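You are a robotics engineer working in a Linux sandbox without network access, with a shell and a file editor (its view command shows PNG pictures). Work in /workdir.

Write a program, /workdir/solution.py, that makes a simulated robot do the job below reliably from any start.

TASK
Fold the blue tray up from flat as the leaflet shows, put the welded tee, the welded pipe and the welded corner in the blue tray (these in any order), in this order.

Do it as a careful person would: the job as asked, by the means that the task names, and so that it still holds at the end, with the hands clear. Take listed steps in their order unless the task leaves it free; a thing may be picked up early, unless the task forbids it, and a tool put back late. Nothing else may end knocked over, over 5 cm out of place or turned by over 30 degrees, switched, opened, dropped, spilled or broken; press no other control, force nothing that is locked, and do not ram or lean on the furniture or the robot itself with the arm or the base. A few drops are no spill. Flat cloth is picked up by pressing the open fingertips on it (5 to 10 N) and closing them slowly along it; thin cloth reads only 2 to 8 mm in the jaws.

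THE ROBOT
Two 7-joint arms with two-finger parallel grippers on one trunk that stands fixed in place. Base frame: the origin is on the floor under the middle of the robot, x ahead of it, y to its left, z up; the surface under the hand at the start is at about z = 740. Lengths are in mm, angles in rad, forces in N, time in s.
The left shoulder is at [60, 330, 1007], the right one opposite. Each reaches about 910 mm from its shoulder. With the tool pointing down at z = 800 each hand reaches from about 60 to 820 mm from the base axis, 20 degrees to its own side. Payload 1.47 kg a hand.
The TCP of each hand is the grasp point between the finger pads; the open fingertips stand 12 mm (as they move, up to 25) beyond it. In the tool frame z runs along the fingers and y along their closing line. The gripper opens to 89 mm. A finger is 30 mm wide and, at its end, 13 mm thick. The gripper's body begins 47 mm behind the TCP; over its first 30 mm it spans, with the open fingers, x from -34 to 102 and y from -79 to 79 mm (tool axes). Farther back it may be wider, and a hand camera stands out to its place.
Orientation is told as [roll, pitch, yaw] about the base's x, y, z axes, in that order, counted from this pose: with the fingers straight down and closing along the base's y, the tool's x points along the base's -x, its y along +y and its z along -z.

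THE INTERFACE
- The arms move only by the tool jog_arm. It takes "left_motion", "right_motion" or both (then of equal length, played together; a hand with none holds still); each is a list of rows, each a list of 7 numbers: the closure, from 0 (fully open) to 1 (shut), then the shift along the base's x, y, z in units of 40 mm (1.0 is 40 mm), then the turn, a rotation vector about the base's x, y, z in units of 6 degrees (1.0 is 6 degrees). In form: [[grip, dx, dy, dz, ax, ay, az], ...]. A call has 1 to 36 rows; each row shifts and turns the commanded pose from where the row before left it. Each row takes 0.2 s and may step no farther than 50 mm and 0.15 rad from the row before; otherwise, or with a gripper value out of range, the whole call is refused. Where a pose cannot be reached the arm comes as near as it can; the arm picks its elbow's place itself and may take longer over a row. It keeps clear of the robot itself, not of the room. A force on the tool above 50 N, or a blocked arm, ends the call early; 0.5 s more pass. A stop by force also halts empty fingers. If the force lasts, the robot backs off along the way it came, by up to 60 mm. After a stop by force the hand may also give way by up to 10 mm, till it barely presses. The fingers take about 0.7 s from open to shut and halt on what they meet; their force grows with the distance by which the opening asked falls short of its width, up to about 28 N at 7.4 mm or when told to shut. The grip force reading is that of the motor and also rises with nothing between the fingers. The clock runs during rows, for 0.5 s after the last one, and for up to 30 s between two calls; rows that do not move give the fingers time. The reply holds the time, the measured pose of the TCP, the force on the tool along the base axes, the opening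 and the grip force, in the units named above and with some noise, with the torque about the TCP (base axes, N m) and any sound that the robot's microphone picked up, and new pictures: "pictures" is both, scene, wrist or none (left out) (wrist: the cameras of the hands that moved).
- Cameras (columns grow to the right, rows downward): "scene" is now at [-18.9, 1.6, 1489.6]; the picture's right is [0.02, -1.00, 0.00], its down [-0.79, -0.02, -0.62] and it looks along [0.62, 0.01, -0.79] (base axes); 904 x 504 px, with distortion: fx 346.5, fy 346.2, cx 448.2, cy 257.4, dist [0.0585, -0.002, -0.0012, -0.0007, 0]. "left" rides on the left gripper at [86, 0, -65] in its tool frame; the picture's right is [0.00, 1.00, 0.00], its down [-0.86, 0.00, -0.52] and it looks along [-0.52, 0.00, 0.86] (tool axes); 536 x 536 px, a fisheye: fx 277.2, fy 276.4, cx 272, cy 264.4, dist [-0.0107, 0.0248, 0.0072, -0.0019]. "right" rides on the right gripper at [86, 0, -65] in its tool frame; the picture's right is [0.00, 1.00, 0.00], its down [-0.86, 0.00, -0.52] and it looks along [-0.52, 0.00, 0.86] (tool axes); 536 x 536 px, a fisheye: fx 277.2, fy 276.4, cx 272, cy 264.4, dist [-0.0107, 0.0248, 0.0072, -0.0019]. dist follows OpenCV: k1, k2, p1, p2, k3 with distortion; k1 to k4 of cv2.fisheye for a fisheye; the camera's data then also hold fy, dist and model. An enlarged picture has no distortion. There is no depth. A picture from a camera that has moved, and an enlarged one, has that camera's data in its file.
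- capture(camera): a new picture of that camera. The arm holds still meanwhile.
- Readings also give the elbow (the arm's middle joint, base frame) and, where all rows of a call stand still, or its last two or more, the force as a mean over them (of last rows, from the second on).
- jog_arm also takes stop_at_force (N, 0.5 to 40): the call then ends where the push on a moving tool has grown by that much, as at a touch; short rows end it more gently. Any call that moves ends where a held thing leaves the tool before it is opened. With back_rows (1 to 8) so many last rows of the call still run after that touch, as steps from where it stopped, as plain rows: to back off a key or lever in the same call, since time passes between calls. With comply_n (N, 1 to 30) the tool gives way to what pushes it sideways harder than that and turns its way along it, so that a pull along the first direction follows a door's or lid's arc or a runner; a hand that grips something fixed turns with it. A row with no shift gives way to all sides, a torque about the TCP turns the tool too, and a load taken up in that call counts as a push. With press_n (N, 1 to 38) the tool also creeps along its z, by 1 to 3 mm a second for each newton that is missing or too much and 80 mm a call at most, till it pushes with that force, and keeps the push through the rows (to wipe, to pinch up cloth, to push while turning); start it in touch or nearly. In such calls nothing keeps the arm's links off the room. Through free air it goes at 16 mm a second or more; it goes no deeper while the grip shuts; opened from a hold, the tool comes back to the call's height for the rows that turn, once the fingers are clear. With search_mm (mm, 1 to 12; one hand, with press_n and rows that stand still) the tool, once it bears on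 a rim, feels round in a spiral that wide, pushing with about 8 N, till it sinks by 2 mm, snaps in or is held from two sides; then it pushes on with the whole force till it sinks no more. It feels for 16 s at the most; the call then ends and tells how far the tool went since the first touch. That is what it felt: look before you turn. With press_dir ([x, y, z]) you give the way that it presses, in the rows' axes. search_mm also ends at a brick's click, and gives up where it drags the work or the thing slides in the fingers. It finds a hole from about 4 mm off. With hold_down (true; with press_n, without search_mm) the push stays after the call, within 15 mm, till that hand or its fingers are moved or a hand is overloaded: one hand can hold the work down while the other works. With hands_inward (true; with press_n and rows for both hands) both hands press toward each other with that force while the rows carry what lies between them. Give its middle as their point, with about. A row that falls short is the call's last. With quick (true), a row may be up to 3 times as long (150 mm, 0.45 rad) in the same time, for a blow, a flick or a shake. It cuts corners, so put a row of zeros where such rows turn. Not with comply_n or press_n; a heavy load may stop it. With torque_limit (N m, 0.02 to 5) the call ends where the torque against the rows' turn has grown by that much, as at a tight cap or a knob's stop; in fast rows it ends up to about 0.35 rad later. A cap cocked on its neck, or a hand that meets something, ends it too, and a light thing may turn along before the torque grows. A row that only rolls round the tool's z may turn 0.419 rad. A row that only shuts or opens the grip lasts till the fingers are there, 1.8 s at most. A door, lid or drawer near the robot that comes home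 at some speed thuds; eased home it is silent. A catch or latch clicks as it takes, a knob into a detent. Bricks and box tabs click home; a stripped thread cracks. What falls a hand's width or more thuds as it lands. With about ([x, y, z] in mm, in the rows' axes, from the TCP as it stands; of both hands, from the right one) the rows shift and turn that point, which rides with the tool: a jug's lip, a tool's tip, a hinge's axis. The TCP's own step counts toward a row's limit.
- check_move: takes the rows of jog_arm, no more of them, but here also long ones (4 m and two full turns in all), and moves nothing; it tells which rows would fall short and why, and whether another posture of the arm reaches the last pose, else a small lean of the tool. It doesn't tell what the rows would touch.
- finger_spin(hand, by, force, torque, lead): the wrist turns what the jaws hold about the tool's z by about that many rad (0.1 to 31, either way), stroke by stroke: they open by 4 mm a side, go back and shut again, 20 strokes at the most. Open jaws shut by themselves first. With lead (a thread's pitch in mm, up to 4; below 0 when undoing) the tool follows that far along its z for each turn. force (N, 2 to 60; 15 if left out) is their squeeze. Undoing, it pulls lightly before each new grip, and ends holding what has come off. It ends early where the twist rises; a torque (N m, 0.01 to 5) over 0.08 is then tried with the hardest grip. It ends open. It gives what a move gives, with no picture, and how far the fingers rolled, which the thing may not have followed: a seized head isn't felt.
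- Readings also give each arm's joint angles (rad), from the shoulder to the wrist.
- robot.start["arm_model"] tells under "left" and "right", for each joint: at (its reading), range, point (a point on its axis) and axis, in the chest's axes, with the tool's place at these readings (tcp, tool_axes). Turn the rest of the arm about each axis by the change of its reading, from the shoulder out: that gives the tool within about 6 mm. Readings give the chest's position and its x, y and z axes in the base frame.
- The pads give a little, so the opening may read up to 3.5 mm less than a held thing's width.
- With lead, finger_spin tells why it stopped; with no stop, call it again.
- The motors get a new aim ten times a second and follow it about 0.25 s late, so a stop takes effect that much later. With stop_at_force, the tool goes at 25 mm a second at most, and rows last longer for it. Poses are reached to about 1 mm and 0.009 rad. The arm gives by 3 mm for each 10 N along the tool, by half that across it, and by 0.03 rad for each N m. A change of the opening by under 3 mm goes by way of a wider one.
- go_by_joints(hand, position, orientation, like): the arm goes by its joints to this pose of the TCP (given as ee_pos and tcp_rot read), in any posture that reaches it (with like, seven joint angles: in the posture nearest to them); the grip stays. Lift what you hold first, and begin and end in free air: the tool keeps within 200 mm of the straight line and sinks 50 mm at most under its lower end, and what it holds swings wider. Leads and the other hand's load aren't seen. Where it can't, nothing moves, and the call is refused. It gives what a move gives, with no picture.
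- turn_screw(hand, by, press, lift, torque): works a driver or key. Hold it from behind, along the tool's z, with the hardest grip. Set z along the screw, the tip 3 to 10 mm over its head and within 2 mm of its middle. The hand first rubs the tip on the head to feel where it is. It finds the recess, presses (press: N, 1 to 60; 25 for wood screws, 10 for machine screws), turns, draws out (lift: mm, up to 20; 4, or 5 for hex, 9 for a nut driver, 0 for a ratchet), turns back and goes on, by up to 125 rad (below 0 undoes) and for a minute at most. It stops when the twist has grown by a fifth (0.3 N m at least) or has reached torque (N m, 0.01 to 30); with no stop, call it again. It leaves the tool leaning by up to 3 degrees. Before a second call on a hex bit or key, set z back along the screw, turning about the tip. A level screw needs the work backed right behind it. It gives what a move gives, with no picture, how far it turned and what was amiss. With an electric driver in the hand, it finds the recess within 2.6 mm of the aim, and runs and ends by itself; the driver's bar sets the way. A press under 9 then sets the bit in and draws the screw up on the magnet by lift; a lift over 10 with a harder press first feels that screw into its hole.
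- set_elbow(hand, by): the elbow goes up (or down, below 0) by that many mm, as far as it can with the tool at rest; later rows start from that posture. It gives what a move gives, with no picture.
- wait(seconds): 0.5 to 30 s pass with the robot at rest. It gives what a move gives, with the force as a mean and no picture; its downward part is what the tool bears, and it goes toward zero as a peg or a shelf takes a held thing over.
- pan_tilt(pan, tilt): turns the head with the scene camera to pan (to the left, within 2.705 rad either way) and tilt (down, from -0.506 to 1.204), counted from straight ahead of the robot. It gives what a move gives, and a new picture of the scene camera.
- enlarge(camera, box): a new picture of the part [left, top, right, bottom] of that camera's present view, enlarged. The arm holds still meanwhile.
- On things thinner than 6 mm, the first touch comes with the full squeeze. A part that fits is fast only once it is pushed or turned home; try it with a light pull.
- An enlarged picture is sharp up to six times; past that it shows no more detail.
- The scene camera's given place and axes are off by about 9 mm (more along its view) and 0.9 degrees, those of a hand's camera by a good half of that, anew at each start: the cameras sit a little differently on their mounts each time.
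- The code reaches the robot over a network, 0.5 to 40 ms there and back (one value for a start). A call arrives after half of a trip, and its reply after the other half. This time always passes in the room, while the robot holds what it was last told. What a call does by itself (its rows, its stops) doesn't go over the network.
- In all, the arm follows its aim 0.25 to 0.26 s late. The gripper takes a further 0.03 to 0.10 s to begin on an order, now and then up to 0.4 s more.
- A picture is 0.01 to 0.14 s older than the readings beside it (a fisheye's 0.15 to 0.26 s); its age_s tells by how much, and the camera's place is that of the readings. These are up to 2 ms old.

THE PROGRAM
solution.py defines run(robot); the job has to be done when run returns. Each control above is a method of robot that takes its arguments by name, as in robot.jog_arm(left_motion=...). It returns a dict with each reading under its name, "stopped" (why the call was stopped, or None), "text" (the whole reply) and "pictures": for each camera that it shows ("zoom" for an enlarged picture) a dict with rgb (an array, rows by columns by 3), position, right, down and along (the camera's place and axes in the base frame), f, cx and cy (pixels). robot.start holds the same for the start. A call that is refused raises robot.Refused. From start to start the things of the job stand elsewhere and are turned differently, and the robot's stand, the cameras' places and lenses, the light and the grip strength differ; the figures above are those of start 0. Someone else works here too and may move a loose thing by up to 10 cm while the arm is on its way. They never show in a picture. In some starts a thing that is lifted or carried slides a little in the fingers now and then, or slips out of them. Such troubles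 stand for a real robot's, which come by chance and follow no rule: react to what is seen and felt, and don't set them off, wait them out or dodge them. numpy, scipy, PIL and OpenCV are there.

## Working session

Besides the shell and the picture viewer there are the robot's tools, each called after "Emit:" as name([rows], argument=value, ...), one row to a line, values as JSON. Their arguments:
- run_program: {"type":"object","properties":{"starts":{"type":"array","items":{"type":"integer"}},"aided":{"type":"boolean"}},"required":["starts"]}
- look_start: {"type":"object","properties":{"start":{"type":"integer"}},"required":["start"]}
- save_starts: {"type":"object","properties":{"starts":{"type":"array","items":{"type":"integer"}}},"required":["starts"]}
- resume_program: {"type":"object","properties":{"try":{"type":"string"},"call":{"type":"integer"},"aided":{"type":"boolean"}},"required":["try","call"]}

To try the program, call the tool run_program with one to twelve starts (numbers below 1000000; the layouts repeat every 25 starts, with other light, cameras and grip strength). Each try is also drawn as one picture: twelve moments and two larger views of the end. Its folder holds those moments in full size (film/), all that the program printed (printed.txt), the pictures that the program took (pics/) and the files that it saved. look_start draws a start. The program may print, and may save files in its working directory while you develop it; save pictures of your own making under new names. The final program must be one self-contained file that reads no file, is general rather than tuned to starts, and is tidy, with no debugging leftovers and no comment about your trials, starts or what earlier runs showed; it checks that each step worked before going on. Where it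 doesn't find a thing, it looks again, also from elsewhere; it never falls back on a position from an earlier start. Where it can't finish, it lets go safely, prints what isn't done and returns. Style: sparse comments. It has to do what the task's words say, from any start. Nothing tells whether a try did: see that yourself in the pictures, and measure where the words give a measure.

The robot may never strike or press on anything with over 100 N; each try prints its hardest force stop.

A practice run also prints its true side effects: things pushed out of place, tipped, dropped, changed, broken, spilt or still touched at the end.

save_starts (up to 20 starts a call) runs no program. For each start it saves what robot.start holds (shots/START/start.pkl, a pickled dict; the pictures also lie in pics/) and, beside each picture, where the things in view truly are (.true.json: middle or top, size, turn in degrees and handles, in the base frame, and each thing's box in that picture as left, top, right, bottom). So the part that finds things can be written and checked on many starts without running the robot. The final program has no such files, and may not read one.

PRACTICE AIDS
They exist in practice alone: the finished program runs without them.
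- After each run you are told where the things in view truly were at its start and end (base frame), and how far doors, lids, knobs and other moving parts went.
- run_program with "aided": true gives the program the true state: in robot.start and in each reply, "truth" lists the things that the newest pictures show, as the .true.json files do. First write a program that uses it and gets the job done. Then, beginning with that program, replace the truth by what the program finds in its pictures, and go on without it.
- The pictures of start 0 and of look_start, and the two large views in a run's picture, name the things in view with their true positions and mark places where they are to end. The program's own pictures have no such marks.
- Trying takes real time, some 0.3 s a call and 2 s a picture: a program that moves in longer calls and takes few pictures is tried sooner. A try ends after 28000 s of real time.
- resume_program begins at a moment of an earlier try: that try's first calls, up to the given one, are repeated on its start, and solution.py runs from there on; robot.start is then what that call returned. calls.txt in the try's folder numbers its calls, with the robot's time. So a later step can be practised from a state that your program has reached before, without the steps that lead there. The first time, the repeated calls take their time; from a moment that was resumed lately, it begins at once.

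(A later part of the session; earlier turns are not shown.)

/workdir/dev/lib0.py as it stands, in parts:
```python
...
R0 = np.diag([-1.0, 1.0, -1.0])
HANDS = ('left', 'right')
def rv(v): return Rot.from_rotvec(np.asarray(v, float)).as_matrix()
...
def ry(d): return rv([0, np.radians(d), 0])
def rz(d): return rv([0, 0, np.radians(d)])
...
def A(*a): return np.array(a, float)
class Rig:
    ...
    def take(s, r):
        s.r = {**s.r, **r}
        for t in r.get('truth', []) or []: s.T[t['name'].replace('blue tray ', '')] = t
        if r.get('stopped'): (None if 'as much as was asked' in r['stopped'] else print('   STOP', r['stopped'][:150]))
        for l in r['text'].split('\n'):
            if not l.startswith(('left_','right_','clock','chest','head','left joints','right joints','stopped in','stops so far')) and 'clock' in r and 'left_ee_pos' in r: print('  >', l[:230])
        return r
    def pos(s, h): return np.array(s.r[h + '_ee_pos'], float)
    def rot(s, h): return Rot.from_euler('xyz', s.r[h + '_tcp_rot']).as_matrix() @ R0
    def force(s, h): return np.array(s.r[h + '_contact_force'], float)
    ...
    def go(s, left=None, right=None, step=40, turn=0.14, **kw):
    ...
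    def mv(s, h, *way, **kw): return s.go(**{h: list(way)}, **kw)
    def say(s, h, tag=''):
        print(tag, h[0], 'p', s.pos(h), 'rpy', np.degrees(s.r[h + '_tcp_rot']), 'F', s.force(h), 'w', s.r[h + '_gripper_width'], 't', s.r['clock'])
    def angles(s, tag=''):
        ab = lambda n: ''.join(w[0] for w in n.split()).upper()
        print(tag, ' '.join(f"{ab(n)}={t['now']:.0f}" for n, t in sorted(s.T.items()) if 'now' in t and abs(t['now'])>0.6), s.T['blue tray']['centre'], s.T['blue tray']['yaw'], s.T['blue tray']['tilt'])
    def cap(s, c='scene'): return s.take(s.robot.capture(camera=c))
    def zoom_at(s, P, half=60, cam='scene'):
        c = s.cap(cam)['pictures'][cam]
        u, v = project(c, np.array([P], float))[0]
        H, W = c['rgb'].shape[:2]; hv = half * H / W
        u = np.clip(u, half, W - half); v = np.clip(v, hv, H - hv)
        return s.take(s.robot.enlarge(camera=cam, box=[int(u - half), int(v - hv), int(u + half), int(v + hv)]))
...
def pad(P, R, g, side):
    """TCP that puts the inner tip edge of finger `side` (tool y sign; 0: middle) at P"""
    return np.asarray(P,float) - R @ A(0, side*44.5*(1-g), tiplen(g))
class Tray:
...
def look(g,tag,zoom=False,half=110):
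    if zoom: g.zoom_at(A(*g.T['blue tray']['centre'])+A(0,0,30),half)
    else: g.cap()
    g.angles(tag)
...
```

```bash
cd /workdir; cat dev/e8.py; cat dev/mont.py dev/mk.sh; ls shots/7 shots/7/pics; python3 -c "
import json
d=json.load(open('shots/7/pics/000_scene.true.json'))
for t in d['things']: print(json.dumps(t)[:600])
"
```

```text
def run(robot):
    g = Rig(robot); g.cap('left'); t=Tray(g)
    RL=t.R@ry(20)@rx(-35)@R0
    Y=-10
    g.go(left=[(pad(t(28,Y,40),RL,1,0),RL,1),(pad(t(28,Y,18),RL,1,0),)])
    g.mv('left',(pad(t(28,Y,-3),RL,1,0),),step=3,stop_at_force=3)
    p=g.cmd['left'][0]
    g.mv('left',*[(None,)]*3,*[(p+A(-1.5*i,0.7*i,0),) for i in range(1,8)],*[(None,)]*3,press_n=32,press_dir=[0,0,-1],hold_down=True); g.say('left')
    g.cap(); t=Tray(g)
    RR=t.R@ry(-1)@R0
    Q=lambda x,z: pad(t(x,Y,z),RR,1,0)-t.R@ry(-1)@A(15,0,0)
    g.mv('right',(Q(-140,40),RR,1),(Q(-135,8),))
    g.mv('right',(Q(-135,-3),),step=2,stop_at_force=3)
    z0=(g.pos('right')-Q(-135,0))[2]-0.5
    P=lambda x,z: Q(x,z+z0)
    def step(x,z,zoom=0):
        g.mv('right',(P(x,z),),(None,),(None,),(None,),step=5)
        if zoom: tipzoom(g,'right',0,130)
        g.angles(f"{x:.0f} {z:.0f} {(t.R.T@(g.pos('right')-P(0,0)))[::2]} {g.force('right')[::2]} {g.force('left')[::2]}")
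    step(-118,0)
    r=51.5
    for th in (8,15,25,35,45,55,65): step(-66.5-r*np.cos(np.radians(th)),r*np.sin(np.radians(th)),1)
    step(-135,45,1)
    g.take(robot.wait(seconds=10)); look(g,'10s')
    g.take(robot.wait(seconds=30)); look(g,'40s',1)
    step(-135,30)
    for x in (-90,-70,-55):
        step(x,30,1); step(-125,30,1)
import sys,glob,cv2,numpy as np
# usage: mont.py cols width files...
cols=int(sys.argv[1]); w=int(sys.argv[2]); fs=sys.argv[3:]
ims=[]
for f in fs:
    im=cv2.imread(f); im=cv2.resize(im,(w,int(im.shape[0]*w/im.shape[1])),interpolation=cv2.INTER_AREA)
    cv2.putText(im,f.split('/')[-1][:-4],(3,14),0,0.45,(0,255,255),1); ims.append(im)
h=max(i.shape[0] for i in ims)
ims=[np.pad(i,((0,h-i.shape[0]),(0,0),(0,0))) for i in ims]
while len(ims)%cols: ims.append(ims[0]*0)
cv2.imwrite('/workdir/pics/m.png',np.vstack([np.hstack(ims[i:i+cols]) for i in range(0,len(ims),cols)]))
#!/bin/bash
cd /workdir/dev; cat "$@" > /workdir/solution.py; python3 -m py_compile /workdir/solution.py
shots/7:
pics
start.pkl

shots/7/pics:
000_left.json
000_left.png
000_left.true.json
000_right.json
000_right.png
000_right.true.json
000_scene.json
000_scene.png
000_scene.true.json
{"name": "blue tray", "centre": [565.0, 71.0, 741.0], "size": [216.0, 133.0, 3.0], "yaw": -92.0, "tilt": 0, "foot_top_z": [740.0, 743.0], "box": [382, 218, 479, 268]}
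{"name": "welded tee", "centre": [566.0, 444.0, 758.0], "size": [56.0, 40.0, 36.0], "yaw": -146.0, "tilt": 0, "foot_top_z": [740.0, 776.0], "box": [262, 219, 287, 249]}
{"name": "blue tray inside", "top": [569.0, 71.0, 743.0], "size": [172.0, 106.0], "yaw": -92.0}
{"name": "welded pipe", "centre": [515.0, -297.0, 760.0], "size": [33.0, 33.0, 40.0], "yaw": 98.0, "tilt": 0, "foot_top_z": [740.0, 780.0], "box": [587, 247, 607, 269]}
{"name": "welded corner", "centre": [431.0, -246.0, 758.0], "size": [40.0, 40.0, 36.0], "yaw": -140.0, "tilt": 0, "foot_top_z": [740.0, 776.0], "box": [563, 275, 584, 306]}
{"name": "blue tray right front ear", "centre": [463.0, -60.0, 741.0], "handles": [[466.0, -84.0, 741.0]], "moves": "turns", "axis": [-1.0, 0.04, 0.0], "pivot": [462.0, -30.0, 741.0], "now": 0.0, "shut_open": [90.0, 0.0], "box": [474, 269, 504, 291]}
{"name": "blue tray right inner wall", "centre": [556.0, -138.0, 741.0], "handles": [[555.0, -161.0, 741.0]], "moves": "turns", "axis": [-1.0, 0.04, 0.0], "pivot": [558.0, -107.0, 741.0], "now": 0.0, "shut_open": [90.0, 0.0], "box": [508, 226, 537, 269]}
{"name": "blue tray right wall top", "centre": [558.0, -103.0, 741.0], "moves": "turns", "axis": [-1.0, 0.04, 0.0], "pivot": [558.0, -100.0, 741.0], "now": 0.0, "shut_open": [90.0, 0.0], "box": [505, 225, 509, 269]}
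{"name": "blue tray left front ear", "centre": [474.0, 210.0, 741.0], "handles": [[479.0, 234.0, 741.0]], "moves": "turns", "axis": [1.0, -0.04, 0.0], "pivot": [470.0, 180.0, 741.0], "now": 0.0, "shut_open": [90.0, 0.0], "box": [352, 261, 383, 284]}
{"name": "blue tray right outer wall", "centre": [559.0, -69.0, 741.0], "moves": "turns", "axis": [-1.0, 0.04, 0.0], "pivot": [560.0, -37.0, 741.0], "now": 0.0, "shut_open": [90.0, 0.0], "box": [477, 222, 506, 270]}
{"name": "blue tray front wall", "centre": [467.0, 75.0, 741.0], "moves": "turns", "axis": [0.04, 1.0, 0.0], "pivot": [498.0, 74.0, 741.0], "now": 0.0, "shut_open": [90.0, 0.0], "box": [378, 261, 476, 292]}
{"name": "blue tray left outer wall", "centre": [570.0, 211.0, 741.0], "moves": "turns", "axis": [1.0, -0.04, 0.0], "pivot": [569.0, 179.0, 741.0], "now": 0.0, "shut_open": [90.0, 0.0], "box": [354, 216, 391, 262]}
{"name": "blue tray left wall top", "centre": [572.0, 246.0, 741.0], "moves": "turns", "axis": [1.0, -0.04, 0.0], "pivot": [572.0, 242.0, 741.0], "now": 0.0, "shut_open": [90.0, 0.0], "box": [352, 217, 365, 259]}
{"name": "blue tray left inner wall", "centre": [573.0, 280.0, 741.0], "handles": [[574.0, 303.0, 741.0]], "moves": "turns", "axis": [1.0, -0.04, 0.0], "pivot": [572.0, 249.0, 741.0], "now": 0.0, "shut_open": [90.0, 0.0], "box": [325, 217, 363, 259]}
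{"name": "blue tray right back ear", "centre": [656.0, -67.0, 741.0], "handles": [[651.0, -92.0, 741.0]], "moves": "turns", "axis": [-1.0, 0.04, 0.0], "pivot": [659.0, -38.0, 741.0], "now": 0.0, "shut_open": [90.0, 0.0], "box": [478, 205, 503, 223]}
{"name": "blue tray left back ear", "centre": [667.0, 202.0, 741.0], "handles": [[664.0, 227.0, 741.0]], "moves": "turns", "axis": [1.0, -0.04, 0.0], "pivot": [668.0, 172.0, 741.0], "now": 0.0, "shut_open": [90.0, 0.0], "box": [368, 200, 396, 218]}
```

View /workdir/start0/pics/000_scene.png

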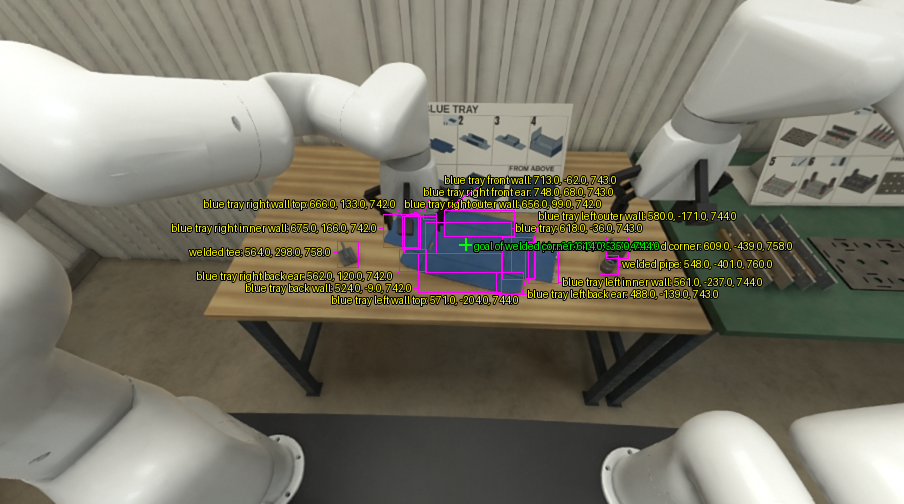

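```bash
cd /workdir; ls pics runs/016_start7 runs/016_start7/pics runs/018_start7/pics; cat runs/016_start7/printed.txt | cut -c1-200; cat runs/018_start7/printed.txt | cut -c1-200
```

```text
pics:
m.png

runs/016_start7:
calls.txt
film
film.png
pics
printed.txt
solution.py

runs/016_start7/pics:
000_left.json
000_left.png
000_right.json
000_right.png
000_scene.json
000_scene.png
001_left.json
001_left.png
006_scene.json
006_scene.png
012_zoom.json
012_zoom.png
014_zoom.json
014_zoom.png
016_zoom.json
016_zoom.png
019_zoom.json
019_zoom.png
021_zoom.json
021_zoom.png
023_zoom.json
023_zoom.png
025_zoom.json
025_zoom.png
028_zoom.json
028_zoom.png
031_scene.json
031_scene.png
034_scene.json
034_scene.png
035_zoom.json
035_zoom.png
038_zoom.json
038_zoom.png
041_zoom.json
041_zoom.png
043_zoom.json
043_zoom.png
046_zoom.json
046_zoom.png
048_zoom.json
048_zoom.png
051_zoom.json
051_zoom.png

runs/018_start7/pics:
000_left.json
000_left.png
000_right.json
000_right.png
000_scene.json
000_scene.png
001_left.json
001_left.png
004_scene.json
004_scene.png
017_right.json
017_right.png
019_right.json
019_right.png
021_right.json
021_right.png
025_right.json
025_right.png
027_right.json
027_right.png
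032_scene.json
032_scene.png
033_zoom.json
033_zoom.png
035_scene.json
035_scene.png
048_left.json
048_left.png
050_left.json
050_left.png
052_left.json
052_left.png
056_left.json
056_left.png
058_left.json
058_left.png
063_scene.json
063_scene.png
064_zoom.json
064_zoom.png
067_scene.json
067_scene.png
 l p [599.9  73.4 767.7] rpy [-36.3  17.6  -2.2] F [ 5.5 -4.2 31.4] w 0.1 t 7.4
-118 0 [-128.5    0.1] [-18.2   9.6] [ 5.9 30.5]  [566.0, 71.0, 741.0] -92.0 0
-117 7 [-128.3    1.7] [-16.4  -0.4] [ 5.8 31.5] FW=1 [566.0, 71.0, 741.0] -92.0 0
-116 13 [-127.7    7.1] [-16.5  -0.4] [ 5.  30.2] FW=6 [567.0, 71.0, 741.0] -92.0 0
-113 22 [-125.7   15.9] [-16.4   0.1] [ 6.9 30.6] FW=14 [567.0, 71.0, 741.0] -93.0 0
-109 30 [-122.6   25.4] [-18.8   2.9] [ 6.6 30.2] FW=24 [567.0, 71.0, 741.0] -93.0 0
   STOP stopped in row 4 (left hand): the force on the tool passed its limit at 50 N (the readings are from after the stop); the commanded pose is now the mea
  > stops so far: 1, the hardest at 50 N
-103 36 [-115.6   32.6] [ 1.  -0.1] [-0.7  4.1] FW=8 [571.0, 70.0, 741.0] -93.0 0
  > stops so far: 1, the hardest at 50 N
-96 42 [-98.5  42.6] [-0.5 -0.5] [-1.5  5.3] FW=8 [571.0, 70.0, 741.0] -93.0 0
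  > stops so far: 1, the hardest at 50 N
-88 47 [-90.1  47.3] [0.6 0.3] [-1.3  4.7] FW=8 [571.0, 70.0, 741.0] -93.0 0
  > stops so far: 1, the hardest at 50 N
-135 45 [-136.2   44.7] [ 0.  -0.5] [-1.8  5. ] FW=8 [571.0, 70.0, 741.0] -93.0 0
  > stops so far: 1, the hardest at 50 N
10s FW=8 [571.0, 70.0, 741.0] -93.0 0
  > stops so far: 1, the hardest at 50 N
40s FW=8 [571.0, 70.0, 741.0] -93.0 0
  > stops so far: 1, the hardest at 50 N
-135 30 [-137.5   28.8] [ 0.3 -0.1] [-0.3  3.3] FW=8 [571.0, 70.0, 741.0] -93.0 0
  > stops so far: 1, the hardest at 50 N
-90 30 [-92.3  29.5] [-0.9 -0.2] [-0.6  4.7] FW=8 [571.0, 70.0, 741.0] -93.0 0
  > stops so far: 1, the hardest at 50 N
-125 30 [-126.5   30.3] [-0.3 -0.8] [0.  5.4] FW=8 [571.0, 70.0, 741.0] -93.0 0
  > stops so far: 1, the hardest at 50 N
-70 30 [-72.6  29.8] [-1.1 -0.4] [0.6 5.6] FW=8 [571.0, 70.0, 741.0] -93.0 0
  > stops so far: 1, the hardest at 50 N
-125 30 [-127.3   30.5] [-0.6  0.3] [-1.3  4.2] FW=8 [571.0, 70.0, 741.0] -93.0 0
  > stops so far: 1, the hardest at 50 N
-55 30 [-57.3  29. ] [-0.2 -0.9] [-0.7  4.8] FW=8 [571.0, 70.0, 741.0] -93.0 0
  > stops so far: 1, the hardest at 50 N
-125 30 [-126.8   28.8] [ 0.2 -1. ] [0.  3.9] FW=8 [571.0, 70.0, 741.0] -93.0 0
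hold left [-5.9  4.6 26.7]
edge -135.56425379497514 [-0.4  0.4] [-5.5 26.6]
preload [-128.7    0.1] [-1.2  2.5] [-5.6 27.4]
20 [-124.9   22.1] [0.7 0.2] [-5.8 28.1]  [567.0, 71.0, 741.0] -92.0 0
40 [-113.9   41.8] [ 0.1 -0.3] [-5.5 27.1]  [567.0, 71.0, 741.0] -92.0 0
65 [-91.6  57.8] [-0.7  0.5] [-5.5 26.2]  [567.0, 70.0, 741.0] -92.0 0
   !! hand gap 6
over -55.5 [-52.4  43.3] [0.  0.1] [-5.5 27.2]  [567.0, 70.0, 741.0] -92.0 0
   !! hand gap 9
over -55.5 [-55.2  43.4] [-0.1  0.2] [-6.3 27. ]  [567.0, 70.0, 741.0] -92.0 0
rest  [566.0, 71.0, 741.0] -92.0 0
hold right [-8.2 -5.8 27.7]
edge -119.33573295089312 [-0.3  0. ] [ 7.2 28.7]
preload [-112.   -1.] [-0.2 -0.6] [ 8.9 27.3]
20 [-108.7   23.5] [-0.4 -0.9] [ 7.1 27.7]  [571.0, 74.0, 741.0] -92.0 0
40 [-97.6  42.5] [0.1 0.1] [ 7.5 27.1]  [571.0, 74.0, 741.0] -92.0 0
   !! hand gap 13
65 [-76.1  58.2] [-0.5 -0.3] [ 8.6 26.6]  [571.0, 74.0, 741.0] -92.0 0
   !! hand gap 0
   !! hand gap 0
over -38.9 [-40.8  45.7] [-11.8  -1.6] [11.7 28.3]  [571.0, 74.0, 741.0] -92.0 0
   !! hand gap 0
over -38.9 [-39.9  45.8] [-13.7  -2.4] [11.7 28.2]  [571.0, 74.0, 741.0] -92.0 0
   !! hand gap 0
rest  [571.0, 73.0, 741.0] -92.0 0
20s  [571.0, 73.0, 741.0] -92.0 0
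```

```bash
cd /workdir; cat > dev/e11.py <<'EOF'
STILL=[(None,)]
def run(robot):
    g = Rig(robot); g.cap('left'); t=Tray(g)
    sg={'right':-1,'left':1}
    RW={h:t.R@ry(sg[h]*1)@R0 for h in HANDS}
    z0={h:0 for h in HANDS}
    def P(h,x,z): return t(sg[h]*x,0,z+z0[h])-RW[h]@A(-sg[h]*-15,0,24.5)
    def both(way,**kw): return g.go(**{h:[(P(h,x,z),RW[h],1) for x,z in way] for h in HANDS},**kw)
    def at(h):
        d=t.R.T@(g.pos(h)-P(h,0,0)); f=t.R.T@g.force(h)
        return f"{h[0]} {sg[h]*d[0]:.1f} {d[2]:.1f} F {sg[h]*f[0]:.1f} {f[1]:.1f} {f[2]:.1f}"
    g.go(left=[(P('left',140,200),RW['left'],1)],right=[(P('right',140,200),RW['right'],1)])
    both([(140,8)])
    for h in HANDS:
        g.mv(h,(P(h,140,-4),),step=2,stop_at_force=3)
        z0[h]=(g.pos(h)-P(h,140,0))[2]-0.3
    print(z0)
    def step(x,z,pic=0):
        both([(x,z)]*4,step=4)
        if pic: g.zoom_at(t(0,0,30),110)
        else: g.cap('right')
        g.angles(f"{x} {z} | {at('left')} | {at('right')} |")
    step(132,0); step(122,0); step(121,7); step(115,7,1); step(114,14); step(114,22,1); step(113,30); step(106,40,1); step(92,47); step(78,47,1)
    step(66,46); 
    step(90,46,1)
EOF
dev/mk.sh lib0.py clear.py e11.py
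```

```text
(no output)
```

Emit:
run_program(starts=[7], aided=true)

```text
start 7: the program ran to its end; ended at 31 s after 34 calls; force stops 0; side effects: none; picture: runs/019_start7/film.png
truly, at the start (base frame, mm): blue tray middle [565.0, 71.0, 741.0], turned -92.0 degrees; welded tee middle [566.0, 444.0, 758.0], turned -146.0 degrees; blue tray inside top [569.0, 71.0, 743.0], turned -92.0 degrees; welded pipe middle [515.0, -297.0, 760.0], turned 98.0 degrees; welded corner middle [431.0, -246.0, 758.0], turned -140.0 degrees; blue tray right front ear middle [463.0, -60.0, 741.0], turned to 0.0 degrees (shut 90.0, open 0.0); blue tray right inner wall middle [556.0, -138.0, 741.0], turned to 0.0 degrees (shut 90.0, open 0.0); blue tray right wall top middle [558.0, -103.0, 741.0], turned to 0.0 degrees (shut 90.0, open 0.0); blue tray left front ear middle [474.0, 210.0, 741.0], turned to 0.0 degrees (shut 90.0, open 0.0); blue tray right outer wall middle [559.0, -69.0, 741.0], turned to 0.0 degrees (shut 90.0, open 0.0); blue tray front wall middle [467.0, 75.0, 741.0], turned to 0.0 degrees (shut 90.0, open 0.0); blue tray left outer wall middle [570.0, 211.0, 741.0], turned to 0.0 degrees (shut 90.0, open 0.0); blue tray left wall top middle [572.0, 246.0, 741.0], turned to 0.0 degrees (shut 90.0, open 0.0); blue tray left inner wall middle [573.0, 280.0, 741.0], turned to 0.0 degrees (shut 90.0, open 0.0); blue tray right back ear middle [656.0, -67.0, 741.0], turned to 0.0 degrees (shut 90.0, open 0.0); blue tray left back ear middle [667.0, 202.0, 741.0], turned to 0.0 degrees (shut 90.0, open 0.0)
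truly, at the end (base frame, mm): blue tray middle [572.0, 71.0, 742.0], turned -92.0 degrees; welded tee middle [566.0, 444.0, 758.0], turned -146.0 degrees; blue tray inside top [576.0, 71.0, 743.0], turned -92.0 degrees; welded pipe middle [515.0, -297.0, 760.0], turned 98.0 degrees; welded corner middle [431.0, -246.0, 758.0], turned -140.0 degrees; blue tray front wall middle [474.0, 74.0, 742.0], turned to -0.0 degrees (shut 90.0, open 0.0); blue tray back wall middle [670.0, 67.0, 741.0], turned to 0.0 degrees (shut 90.0, open 0.0); blue tray right front ear middle [470.0, -60.0, 742.0], turned to 0.0 degrees (shut 90.0, open 0.0); blue tray left front ear middle [480.0, 209.0, 742.0], turned to 0.0 degrees (shut 90.0, open 0.0); blue tray right back ear middle [664.0, -67.0, 742.0], turned to 0.0 degrees (shut 90.0, open 0.0); blue tray left back ear middle [674.0, 202.0, 742.0], turned to 0.0 degrees (shut 90.0, open 0.0); blue tray right outer wall middle [567.0, -69.0, 742.0], turned to 0.0 degrees (shut 90.0, open 0.0); blue tray left outer wall middle [577.0, 211.0, 742.0], turned to 0.0 degrees (shut 90.0, open 0.0); leaflet middle [851.0, -49.0, 873.0], turned -81.0 degrees; blue tray right wall top middle [566.0, -104.0, 742.0], turned to -0.0 degrees (shut 90.0, open 0.0); blue tray left wall top middle [578.0, 246.0, 742.0], turned to -0.0 degrees (shut 90.0, open 0.0)
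truly, parts that move: blue tray right front ear turns from 90 (shut) to 0 (open) degrees: 0 at the start, 0 to 0 on the way, 0 at the end; blue tray right inner wall turns from 90 (shut) to 0 (open) degrees: 0 at the start, 0 to 0 on the way, 0 at the end; blue tray right wall top turns from 90 (shut) to 0 (open) degrees: 0 at the start, 0 to 0 on the way, -0 at the end; blue tray left front ear turns from 90 (shut) to 0 (open) degrees: 0 at the start, 0 to 0 on the way, 0 at the end; blue tray right outer wall turns from 90 (shut) to 0 (open) degrees: 0 at the start, 0 to 0 on the way, 0 at the end; blue tray front wall turns from 90 (shut) to 0 (open) degrees: 0 at the start, 0 to 0 on the way, -0 at the end; blue tray left outer wall turns from 90 (shut) to 0 (open) degrees: 0 at the start, 0 to 0 on the way, 0 at the end; blue tray left wall top turns from 90 (shut) to 0 (open) degrees: 0 at the start, 0 to 0 on the way, -0 at the end
  > left hand out of reach, approached as far as the arm can: row 9 (row 9: the arm is stretched; short by 26.0 mm and 0.0 rad)
{'left': np.float64(7.365517565227674), 'right': np.float64(0.16551756522774214)}
132 0 | l 132.2 -0.1 F 0.1 -0.5 0.5 | r 132.3 -0.0 F -0.5 0.0 0.5 |  [565.0, 71.0, 741.0] -92.0 0
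122 0 | l 121.5 0.6 F 0.6 0.7 -0.3 | r 123.3 -0.1 F -0.1 0.1 0.4 |  [571.0, 71.0, 742.0] -92.0 0
121 7 | l 120.7 7.9 F -0.9 -0.3 0.7 | r 121.9 7.0 F -0.3 0.3 0.2 |  [572.0, 71.0, 742.0] -92.0 0
115 7 | l 114.7 8.1 F 0.0 -0.3 -0.4 | r 115.6 6.6 F 0.1 0.4 0.7 |  [572.0, 71.0, 742.0] -92.0 0
114 14 | l 114.7 14.7 F 0.3 0.0 0.3 | r 114.5 13.5 F 0.1 -0.2 -0.6 |  [572.0, 71.0, 742.0] -92.0 0
114 22 | l 113.9 22.6 F 0.4 0.2 -0.2 | r 114.1 21.2 F -0.5 0.0 0.6 |  [572.0, 71.0, 742.0] -92.0 0
113 30 | l 113.8 29.6 F -0.1 -0.3 -0.1 | r 112.9 29.3 F -0.5 0.6 -0.1 |  [572.0, 71.0, 742.0] -92.0 0
106 40 | l 107.6 40.8 F -0.7 -0.6 0.0 | r 107.0 39.4 F -0.4 -0.1 0.6 |  [572.0, 71.0, 742.0] -92.0 0
92 47 | l 92.8 47.7 F -0.5 0.2 0.0 | r 92.2 46.8 F 0.3 0.4 -0.8 |  [572.0, 71.0, 742.0] -92.0 0
78 47 | l 77.8 46.8 F 0.9 -0.5 0.6 | r 77.8 46.8 F -0.1 0.6 -0.7 |  [572.0, 71.0, 742.0] -92.0 0
   !! hand gap 0
66 46 | l 66.6 46.1 F 0.1 -0.3 -0.4 | r 65.7 45.8 F -1.3 -0.3 0.5 |  [572.0, 71.0, 742.0] -92.0 0
   !! hand gap 2
90 46 | l 89.8 46.9 F 0.2 0.8 0.7 | r 90.7 46.1 F 0.5 1.1 -0.7 |  [572.0, 71.0, 742.0] -92.0 0
```

```bash
cd /workdir; cat > dev/pair.py <<'EOF'
STILL=[(None,)]
class Pair:
    """both hands facing each other across the tray; ax=0: across the short axis, 1: along the long one"""
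    def __init__(s,g,t,ax):
        s.g=g; s.t=t; s.ax=ax; s.z0={h:0. for h in HANDS}; s.sg={'right':-1,'left':1}
        s.u={h:t.R[:,ax]*s.sg[h] for h in HANDS}
        s.B={h:t.R@rz(0 if ax==0 else 90*s.sg[h])@R0 for h in HANDS}
    def R(s,h,lean): return rv(np.cross([0,0,1],s.u[h])*np.radians(lean))@s.B[h]
    def off(s,h): return A(-15*np.sign(s.B[h][:,0]@s.u[h]),0,24.5)
    def pose(s,h,x,z,lean=1,y=0):
        R=s.R(h,lean)
        return s.t.c+s.u[h]*x+s.t.R[:,1-s.ax]*y+A(0,0,z+s.z0[h])-R@s.off(h),R,1
    def go(s,*way,**kw): return s.g.go(**{h:[s.pose(h,*w) for w in way] for h in HANDS},**kw)
    def at(s,h):
        d=s.g.pos(h)+s.g.rot(h)@s.off(h)-s.t.c
        return d@s.u[h],d[2]-s.z0[h]
    def F(s,h): f=s.g.force(h); return f@s.u[h],f[2]
    def txt(s): return ' | '.join('%s %.1f %.1f F %.1f %.1f'%(h[0],*s.at(h),*s.F(h)) for h in HANDS)
    def land(s,x):
        s.go((x,8)); z={h:-2. for h in HANDS}
        for i in range(6):
            s.g.go(**{h:[s.pose(h,x,z[h])]*4 for h in HANDS},step=5)
            up=[h for h in HANDS if s.F(h)[1]<2.5]
            if not up: break
            for h in up: z[h]-=2.5
        print('land',s.txt())
        for h in HANDS: s.z0[h]+=s.at(h)[1]
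    def step(s,x,z,lean=1,pic=0,half=110):
        s.go(*[(x,z,lean)]*4,step=4)
        if pic: s.g.zoom_at(s.t(0,0,30),half)
        else: s.g.cap('right')
        s.g.angles(f"{x} {z} | {s.txt()} |")
EOF
cat > dev/e11.py <<'EOF'
def run(robot):
    g = Rig(robot); g.cap('left'); t=Tray(g)
    p=Pair(g,t,0)
    p.go((140,120)); p.land(140)
    step=p.step
    step(132,-.7); step(122,-.7); step(121,7); step(115,7,pic=1); step(114,14); step(114,22,pic=1); step(113,30); step(106,40,pic=1); step(92,47,5); step(78,47,10,pic=1)
    step(66,46,15); step(54,44,15,pic=1)
    step(90,46,15,pic=1)
EOF
dev/mk.sh lib0.py clear.py pair.py e11.py
```

```text
(no output)
```

Emit:
run_program(starts=[7], aided=true)

```text
start 7: the program ran to its end; ended at 32 s after 37 calls; force stops 0; side effects: none; picture: runs/020_start7/film.png
truly, at the start (base frame, mm): blue tray middle [565.0, 71.0, 741.0], turned -92.0 degrees; welded tee middle [566.0, 444.0, 758.0], turned -146.0 degrees; blue tray inside top [569.0, 71.0, 743.0], turned -92.0 degrees; welded pipe middle [515.0, -297.0, 760.0], turned 98.0 degrees; welded corner middle [431.0, -246.0, 758.0], turned -140.0 degrees; blue tray right front ear middle [463.0, -60.0, 741.0], turned to 0.0 degrees (shut 90.0, open 0.0); blue tray right inner wall middle [556.0, -138.0, 741.0], turned to 0.0 degrees (shut 90.0, open 0.0); blue tray right wall top middle [558.0, -103.0, 741.0], turned to 0.0 degrees (shut 90.0, open 0.0); blue tray left front ear middle [474.0, 210.0, 741.0], turned to 0.0 degrees (shut 90.0, open 0.0); blue tray right outer wall middle [559.0, -69.0, 741.0], turned to 0.0 degrees (shut 90.0, open 0.0); blue tray front wall middle [467.0, 75.0, 741.0], turned to 0.0 degrees (shut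 90.0, open 0.0); blue tray left outer wall middle [570.0, 211.0, 741.0], turned to 0.0 degrees (shut 90.0, open 0.0); blue tray left wall top middle [572.0, 246.0, 741.0], turned to 0.0 degrees (shut 90.0, open 0.0); blue tray left inner wall middle [573.0, 280.0, 741.0], turned to 0.0 degrees (shut 90.0, open 0.0); blue tray right back ear middle [656.0, -67.0, 741.0], turned to 0.0 degrees (shut 90.0, open 0.0); blue tray left back ear middle [667.0, 202.0, 741.0], turned to 0.0 degrees (shut 90.0, open 0.0)
truly, at the end (base frame, mm): blue tray middle [524.0, 72.0, 741.0], turned -92.0 degrees; welded tee middle [566.0, 444.0, 758.0], turned -146.0 degrees; blue tray inside top [528.0, 72.0, 743.0], turned -92.0 degrees; welded pipe middle [515.0, -297.0, 760.0], turned 98.0 degrees; welded corner middle [431.0, -246.0, 758.0], turned -140.0 degrees; blue tray back wall middle [607.0, 69.0, 769.0], turned to 59.4 degrees (shut 90.0, open 0.0); blue tray front wall middle [426.0, 76.0, 742.0], turned to 0.0 degrees (shut 90.0, open 0.0); blue tray left back ear middle [612.0, 204.0, 767.0], turned to -1.2 degrees (shut 90.0, open 0.0); blue tray right front ear middle [422.0, -58.0, 742.0], turned to 0.0 degrees (shut 90.0, open 0.0); blue tray right back ear middle [601.0, -66.0, 767.0], turned to -1.2 degrees (shut 90.0, open 0.0); blue tray left front ear middle [433.0, 211.0, 742.0], turned to 0.0 degrees (shut 90.0, open 0.0); blue tray right outer wall middle [518.0, -68.0, 742.0], turned to 0.0 degrees (shut 90.0, open 0.0); blue tray left outer wall middle [530.0, 212.0, 742.0], turned to 0.0 degrees (shut 90.0, open 0.0); blue tray right wall top middle [517.0, -102.0, 742.0], turned to -0.0 degrees (shut 90.0, open 0.0); blue tray left wall top middle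 [532.0, 247.0, 742.0], turned to -0.0 degrees (shut 90.0, open 0.0); leaflet middle [852.0, -49.0, 873.0], turned -81.0 degrees
truly, parts that move: blue tray right front ear turns from 90 (shut) to 0 (open) degrees: 0 at the start, 0 to 0 on the way, 0 at the end; blue tray right inner wall turns from 90 (shut) to 0 (open) degrees: 0 at the start, 0 to 0 on the way, -0 at the end; blue tray right wall top turns from 90 (shut) to 0 (open) degrees: 0 at the start, 0 to 0 on the way, -0 at the end; blue tray left front ear turns from 90 (shut) to 0 (open) degrees: 0 at the start, 0 to 0 on the way, 0 at the end; blue tray right outer wall turns from 90 (shut) to 0 (open) degrees: 0 at the start, 0 to 1.8 on the way, 0 at the end; blue tray front wall turns from 90 (shut) to 0 (open) degrees: 0 at the start, 0 to 14 on the way, 0 at the end; blue tray left outer wall turns from 90 (shut) to 0 (open) degrees: 0 at the start, 0 to 1.8 on the way, 0 at the end; blue tray left wall top turns from 90 (shut) to 0 (open) degrees: 0 at the start, 0 to 0 on the way, -0 at the end
land l 139.5 0.2 F -2.9 6.8 | r 139.3 0.2 F 0.9 4.9
132 -0.7 | l 131.1 0.1 F -0.4 0.8 | r 132.1 0.2 F 0.1 0.7 |  [565.0, 71.0, 741.0] -92.0 0
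122 -0.7 | l 129.1 4.6 F 12.9 0.4 | r 129.6 -0.2 F 12.7 5.2 |  [565.0, 73.0, 744.0] -92.0 1
121 7 | l 127.9 12.4 F 12.5 0.8 | r 130.5 2.3 F 11.8 -1.0 |  [564.0, 74.0, 749.0] -92.0 2
115 7 | l 127.5 15.2 F 20.9 0.8 | r 130.8 0.0 F 19.8 -1.7 | FW=1 [564.0, 76.0, 749.0] -92.0 3
114 14 | l 126.0 22.3 F 20.2 0.5 | r 129.6 6.9 F 19.9 -0.7 | BW=12 FW=10 [564.0, 75.0, 745.0] -92.0 3
114 22 | l 124.0 29.8 F 15.2 2.7 | r 125.3 16.8 F 15.8 -0.2 | BW=28 FW=14 [567.0, 74.0, 742.0] -92.0 1
113 30 | l 121.1 36.6 F 12.1 2.4 | r 123.1 26.6 F 13.0 -0.1 | BW=39 FW=13 [569.0, 74.0, 746.0] -92.0 4
106 40 | l 113.5 49.9 F 11.1 7.3 | r 116.4 37.1 F 13.6 1.0 | BW=59 FW=13 LOW=1 ROW=1 [574.0, 73.0, 750.0] -93.0 7
92 47 | l 97.8 63.1 F 5.3 16.3 | r 99.6 45.3 F 12.0 1.4 | BW=94 FW=10 LOW=2 ROW=2 [590.0, 71.0, 753.0] -93.0 10
78 47 | l 78.3 47.4 F 0.1 -1.3 | r 77.3 47.2 F -0.2 0.7 | BW=63 LBE=-1 RBE=-1 [549.0, 72.0, 742.0] -92.0 0
66 46 | l 66.7 46.7 F -0.4 -0.8 | r 65.2 46.8 F -0.4 -0.4 | BW=61 LBE=-1 RBE=-1 [536.0, 72.0, 741.0] -93.0 0
54 44 | l 55.1 44.8 F -0.9 0.5 | r 53.6 44.5 F -1.1 -0.2 | BW=61 LBE=-1 RBE=-1 [524.0, 72.0, 741.0] -92.0 0
  > left hand out of reach, approached as far as the arm can: row 9 (row 9: the arm is stretched; short by 3.0 mm and 0.0 rad)
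90 46 | l 80.5 46.6 F -0.6 -0.4 | r 86.7 46.7 F 0.2 -0.5 | BW=59 LBE=-1 RBE=-1 [524.0, 72.0, 741.0] -92.0 0
```

```bash
cd /workdir; cat >> dev/pair.py <<'EOF'
    def track(s,x,z,S,lean=1,n=2,pic=0,tag=''):
        """actual face at height z, squeeze S (None: at half gap x)"""
        g=s.g
        if not hasattr(s,'b'): s.b={h:A(0,0) for h in HANDS}
        way={}
        for h in HANDS:
            f=S or 4
            way[h]=[s.pose(h,x-.7*f+s.b[h][0],z-.38*s.u[h][0]*f+s.b[h][1],lean)]*(1+n)
        g.go(**way,step=4,turn=.06)
        a={h:s.at(h) for h in HANDS}; Sm=np.mean([s.F(h)[0] for h in HANDS]); mid=(a['left'][0]-a['right'][0])/2
        for h in HANDS:
            s.b[h][0]+= ((Sm-S)*.7-mid*s.sg[h])*.7 if S else (x-a[h][0])*.7
            if z>0: s.b[h][1]+=(z-a[h][1])*.8
        if pic: g.zoom_at(s.t(0,0,30),110)
        else: g.cap('right')
        g.angles(f"{tag} {x:.0f} {z:.0f} {S} | {s.txt()} |")
def drag(g,h,to,yaw=0,n=8):
    t=Tray(g); R=t.R@R0
    g.mv(h,(pad(t(0,0,80),R,.15,0),R,.15),(pad(t(0,0,8),R,.15,0),))
    g.mv(h,(pad(t(0,0,3-n/2),R,.15,0),),*STILL*3,step=4); g.say(h,'pressed')
    p=g.cmd[h][0]
    g.mv(h,(A(*to,p[2]),rz(yaw)@R0),*STILL*2,step=10,turn=.05); g.say(h,'dragged')
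    g.mv(h,(g.cmd[h][0]+A(0,0,90),)); look(g,'drag')
EOF
cat > dev/e11.py <<'EOF'
def run(robot):
    g = Rig(robot); g.cap('left')
    drag(g,'left',(480,40)); t=Tray(g)
    p=Pair(g,t,0)
    g.go(left=[p.pose('left',140,120)]); g.go(right=[p.pose('right',140,120)]); p.land(140)
    p.step(132,-.7)
    sn=lambda a: np.sin(np.radians(a)); cs=lambda a: np.cos(np.radians(a))
    p.track(129.5,-.7,12); p.track(129.5,7,13)
    for th,S in ((7,24),(13,24),(19,24),(26,19),(34,15),(44,11),(55,8)):
        p.track(66.5+63*cs(th),63*sn(th),S,tag=th,pic=th in(19,55))
    p.track(66.5+63*cs(66),51,None,5,tag=66)
    def arc(th,rho=52): return 66.5+rho*cs(th)+1.5*sn(th),1.5+rho*sn(th)-1.5*cs(th)
    for th in (80,90,100): p.track(*arc(th),None,15,tag=th)
    p.step(95,48,10,pic=1)
    for th in (80,90,100,112): p.track(*arc(th),None,20,tag=th)
    p.step(90,48,10,pic=1)
    for th in (90,100,112,125): p.track(*arc(th),None,25,tag=th,pic=th>120)
    p.step(90,48,10,pic=1)
    for i in range(2): g.take(robot.wait(seconds=20)); look(g,'20s')
EOF
dev/mk.sh lib0.py clear.py pair.py e11.py
```

```text
(no output)
```

Emit:
run_program(starts=[7], aided=true)

```text
start 7: the program ran to its end; ended at 101 s after 70 calls; force stops 0; side effects: none; picture: runs/021_start7/film.png
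truly, at the start (base frame, mm): blue tray middle [565.0, 71.0, 741.0], turned -92.0 degrees; welded tee middle [566.0, 444.0, 758.0], turned -146.0 degrees; blue tray inside top [569.0, 71.0, 743.0], turned -92.0 degrees; welded pipe middle [515.0, -297.0, 760.0], turned 98.0 degrees; welded corner middle [431.0, -246.0, 758.0], turned -140.0 degrees; blue tray right front ear middle [463.0, -60.0, 741.0], turned to 0.0 degrees (shut 90.0, open 0.0); blue tray right inner wall middle [556.0, -138.0, 741.0], turned to 0.0 degrees (shut 90.0, open 0.0); blue tray right wall top middle [558.0, -103.0, 741.0], turned to 0.0 degrees (shut 90.0, open 0.0); blue tray left front ear middle [474.0, 210.0, 741.0], turned to 0.0 degrees (shut 90.0, open 0.0); blue tray right outer wall middle [559.0, -69.0, 741.0], turned to 0.0 degrees (shut 90.0, open 0.0); blue tray front wall middle [467.0, 75.0, 741.0], turned to 0.0 degrees (shut 90.0, open 0.0); blue tray left outer wall middle [570.0, 211.0, 741.0], turned to 0.0 degrees (shut 90.0, open 0.0); blue tray left wall top middle [572.0, 246.0, 741.0], turned to 0.0 degrees (shut 90.0, open 0.0); blue tray left inner wall middle [573.0, 280.0, 741.0], turned to 0.0 degrees (shut 90.0, open 0.0); blue tray right back ear middle [656.0, -67.0, 741.0], turned to 0.0 degrees (shut 90.0, open 0.0); blue tray left back ear middle [667.0, 202.0, 741.0], turned to 0.0 degrees (shut 90.0, open 0.0)
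truly, at the end (base frame, mm): blue tray middle [555.0, 70.0, 741.0], turned -92.0 degrees; welded tee middle [566.0, 444.0, 758.0], turned -146.0 degrees; blue tray inside top [559.0, 70.0, 743.0], turned -92.0 degrees; welded pipe middle [515.0, -297.0, 760.0], turned 98.0 degrees; welded corner middle [431.0, -246.0, 758.0], turned -140.0 degrees; blue tray front wall middle [458.0, 73.0, 750.0], turned to 16.1 degrees (shut 90.0, open 0.0); blue tray back wall middle [652.0, 66.0, 750.0], turned to 15.9 degrees (shut 90.0, open 0.0); blue tray right front ear middle [455.0, -61.0, 750.0], turned to 0.0 degrees (shut 90.0, open 0.0); blue tray right back ear middle [646.0, -68.0, 750.0], turned to 0.0 degrees (shut 90.0, open 0.0); blue tray left back ear middle [656.0, 201.0, 750.0], turned to 0.0 degrees (shut 90.0, open 0.0); blue tray left front ear middle [465.0, 208.0, 750.0], turned to 0.0 degrees (shut 90.0, open 0.0); blue tray right outer wall middle [550.0, -70.0, 742.0], turned to 0.2 degrees (shut 90.0, open 0.0); blue tray left outer wall middle [560.0, 210.0, 742.0], turned to 0.1 degrees (shut 90.0, open 0.0); leaflet middle [851.0, -49.0, 873.0], turned -81.0 degrees; blue tray right wall top middle [549.0, -105.0, 742.0], turned to -0.0 degrees (shut 90.0, open 0.0); blue tray left wall top middle [562.0, 245.0, 742.0], turned to -0.0 degrees (shut 90.0, open 0.0)
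truly, parts that move: blue tray right front ear turns from 90 (shut) to 0 (open) degrees: 0 at the start, 0 to 0 on the way, 0 at the end; blue tray right inner wall turns from 90 (shut) to 0 (open) degrees: 0 at the start, 0 to 0 on the way, -0 at the end; blue tray right wall top turns from 90 (shut) to 0 (open) degrees: 0 at the start, 0 to 0 on the way, -0 at the end; blue tray left front ear turns from 90 (shut) to 0 (open) degrees: 0 at the start, 0 to 0 on the way, 0 at the end; blue tray right outer wall turns from 90 (shut) to 0 (open) degrees: 0 at the start, 0 to 0.2 on the way, 0.2 at the end; blue tray front wall turns from 90 (shut) to 0 (open) degrees: 0 at the start, 0 to 34.4 on the way, 16.1 at the end; blue tray left outer wall turns from 90 (shut) to 0 (open) degrees: 0 at the start, 0 to 0.1 on the way, 0.1 at the end; blue tray left wall top turns from 90 (shut) to 0 (open) degrees: 0 at the start, 0 to 0 on the way, -0 at the end
.3 -0.1 | BW=7 FW=9 [550.0, 71.0, 741.0] -92.0 0
13 128 14 24 | l 127.5 14.8 F 24.0 0.8 | r 127.0 14.6 F 24.2 1.2 | BW=14 FW=14 [551.0, 71.0, 741.0] -92.0 0
19 126 21 24 | l 125.6 21.5 F 23.7 2.9 | r 124.2 23.6 F 24.0 3.9 | BW=20 FW=22 [552.0, 71.0, 741.0] -92.0 0
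26 123 28 19 | l 123.6 27.5 F 18.1 3.8 | r 122.4 27.0 F 19.4 4.2 | BW=26 FW=26 [552.0, 71.0, 741.0] -92.0 0
34 119 35 15 | l 118.2 36.6 F 14.4 5.2 | r 118.0 35.5 F 15.3 4.8 | BW=36 FW=34 [552.0, 71.0, 741.0] -92.0 0
44 112 44 11 | l 105.2 37.0 F 0.3 -0.6 | r 102.3 42.9 F 0.7 -0.5 | BW=16 FW=16 [555.0, 70.0, 741.0] -92.0 0
55 103 52 8 | l 92.6 52.3 F -0.1 -0.9 | r 91.1 50.2 F -0.4 -0.4 | BW=16 FW=16 [555.0, 70.0, 741.0] -92.0 0
66 92 51 None | l 80.0 52.2 F 0.6 -0.6 | r 80.3 49.8 F -0.1 -0.6 | BW=16 FW=16 [555.0, 70.0, 741.0] -92.0 0
80 77 52 None | l 73.9 52.9 F 0.6 0.7 | r 73.7 52.1 F -1.1 0.1 | BW=16 FW=16 [555.0, 70.0, 741.0] -92.0 0
90 68 54 None | l 65.9 54.0 F 0.1 -0.1 | r 66.9 53.1 F -1.4 -0.5 | BW=16 FW=16 [555.0, 70.0, 741.0] -92.0 0
100 59 53 None | l 58.7 52.1 F 0.3 0.5 | r 58.8 53.1 F -0.3 0.1 | BW=16 FW=16 [555.0, 70.0, 741.0] -92.0 0
95 48 | l 95.5 48.2 F 0.7 0.4 | r 93.4 47.2 F 0.4 0.2 | BW=16 FW=16 [555.0, 70.0, 741.0] -92.0 0
  > left hand out of reach, approached as far as the arm can: row 4 (row 4: the arm is stretched; short by 3.0 mm and 0.052 rad)
80 77 52 None | l 81.3 51.2 F 0.3 0.8 | r 76.8 52.3 F -0.4 0.7 | BW=16 FW=16 [555.0, 70.0, 741.0] -92.0 0
90 68 54 None | l 63.5 55.4 F -0.4 0.3 | r 67.8 53.5 F -0.7 0.8 | BW=16 FW=16 [555.0, 70.0, 741.0] -92.0 0
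100 59 53 None | l 57.4 53.1 F 0.0 0.3 | r 58.3 53.5 F -1.0 0.3 | BW=16 FW=16 [555.0, 70.0, 741.0] -92.0 0
112 48 50 None | l 48.1 50.3 F 0.0 0.5 | r 47.9 49.5 F 0.2 -0.1 | BW=16 FW=16 [555.0, 70.0, 741.0] -92.0 0
90 48 | l 90.0 48.9 F -0.4 0.5 | r 88.1 47.4 F 0.6 -0.4 | BW=16 FW=16 [555.0, 70.0, 741.0] -92.0 0
90 68 54 None | l 74.6 51.2 F -0.1 0.9 | r 69.0 54.5 F -0.5 0.0 | BW=16 FW=16 [555.0, 70.0, 741.0] -92.0 0
100 59 53 None | l 62.1 52.7 F -0.1 -0.4 | r 58.4 52.6 F -1.2 -0.1 | BW=16 FW=16 [555.0, 70.0, 741.0] -92.0 0
112 48 50 None | l 49.2 50.3 F 0.3 -0.1 | r 49.1 50.9 F -0.3 -0.1 | BW=16 FW=16 [555.0, 70.0, 741.0] -92.0 0
125 38 45 None | l 38.5 45.6 F -0.6 0.0 | r 37.5 44.6 F 0.1 0.3 | BW=16 FW=16 [555.0, 70.0, 741.0] -92.0 0
90 48 | l 97.2 46.1 F -0.4 0.3 | r 88.5 46.4 F -0.1 -0.3 | BW=16 FW=16 [555.0, 70.0, 741.0] -92.0 0
20s BW=16 FW=16 [555.0, 70.0, 741.0] -92.0 0
20s BW=16 FW=16 [555.0, 70.0, 741.0] -92.0 0
```

```bash
cd /workdir; head -12 runs/021_start7/printed.txt | cut -c1-200; ls runs/021_start7/pics/*zoom.png; python3 dev/mont.py 2 700 $(ls runs/021_start7/pics/*zoom.png | head -2) $(ls runs/021_start7/pics/*right.png | sed -n 9,10p)
```

```text
pressed l p [565.9  69.8 759.8] rpy [ 0.  -0.1 -2. ] F [-2.3  0.7  7.1] w 75.2 t 4.9
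   STOP stopped in row 4 (left hand): the held thing left the tool; the commanded pose is now the measured one
dragged l p [552.7  64.8 760.8] rpy [-0.1 -0.3 -1.8] F [ 0.2 -1.4  0.9] w 75.0 t 6.0
drag  [551.0, 67.0, 741.0] -92.0 0
  > right hand out of reach, approached as far as the arm can: row 8 (row 8: the arm would meet the other arm; short by 12.0 mm and 0.0 rad)
land l 140.4 0.3 F -1.1 2.5 | r 139.9 0.3 F 0.7 5.3
132 -0.7 | l 132.3 0.2 F -0.1 0.5 | r 131.5 -0.2 F 2.2 4.9 |  [551.0, 67.0, 741.0] -92.0 0
 130 -1 12 | l 129.2 -0.0 F 14.0 0.7 | r 129.4 -0.1 F 12.3 3.3 |  [551.0, 69.0, 742.0] -91.0 0
 130 7 13 | l 128.9 6.2 F 13.5 -0.1 | r 129.5 6.4 F 13.0 -0.8 |  [551.0, 69.0, 748.0] -91.0 0
7 129 8 24 | l 127.4 8.1 F 23.1 0.0 | r 129.4 9.6 F 24.3 -0.1 | BW=7 FW=9 [550.0, 71.0, 741.0] -92.0 0
13 128 14 24 | l 127.5 14.8 F 24.0 0.8 | r 127.0 14.6 F 24.2 1.2 | BW=14 FW=14 [551.0, 71.0, 741.0] -92.0 0
19 126 21 24 | l 125.6 21.5 F 23.7 2.9 | r 124.2 23.6 F 24.0 3.9 | BW=20 FW=22 [552.0, 71.0, 741.0] -92.0 0
runs/021_start7/pics/027_zoom.png
runs/021_start7/pics/037_zoom.png
runs/021_start7/pics/049_zoom.png
runs/021_start7/pics/061_zoom.png
runs/021_start7/pics/071_zoom.png
runs/021_start7/pics/074_zoom.png
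```

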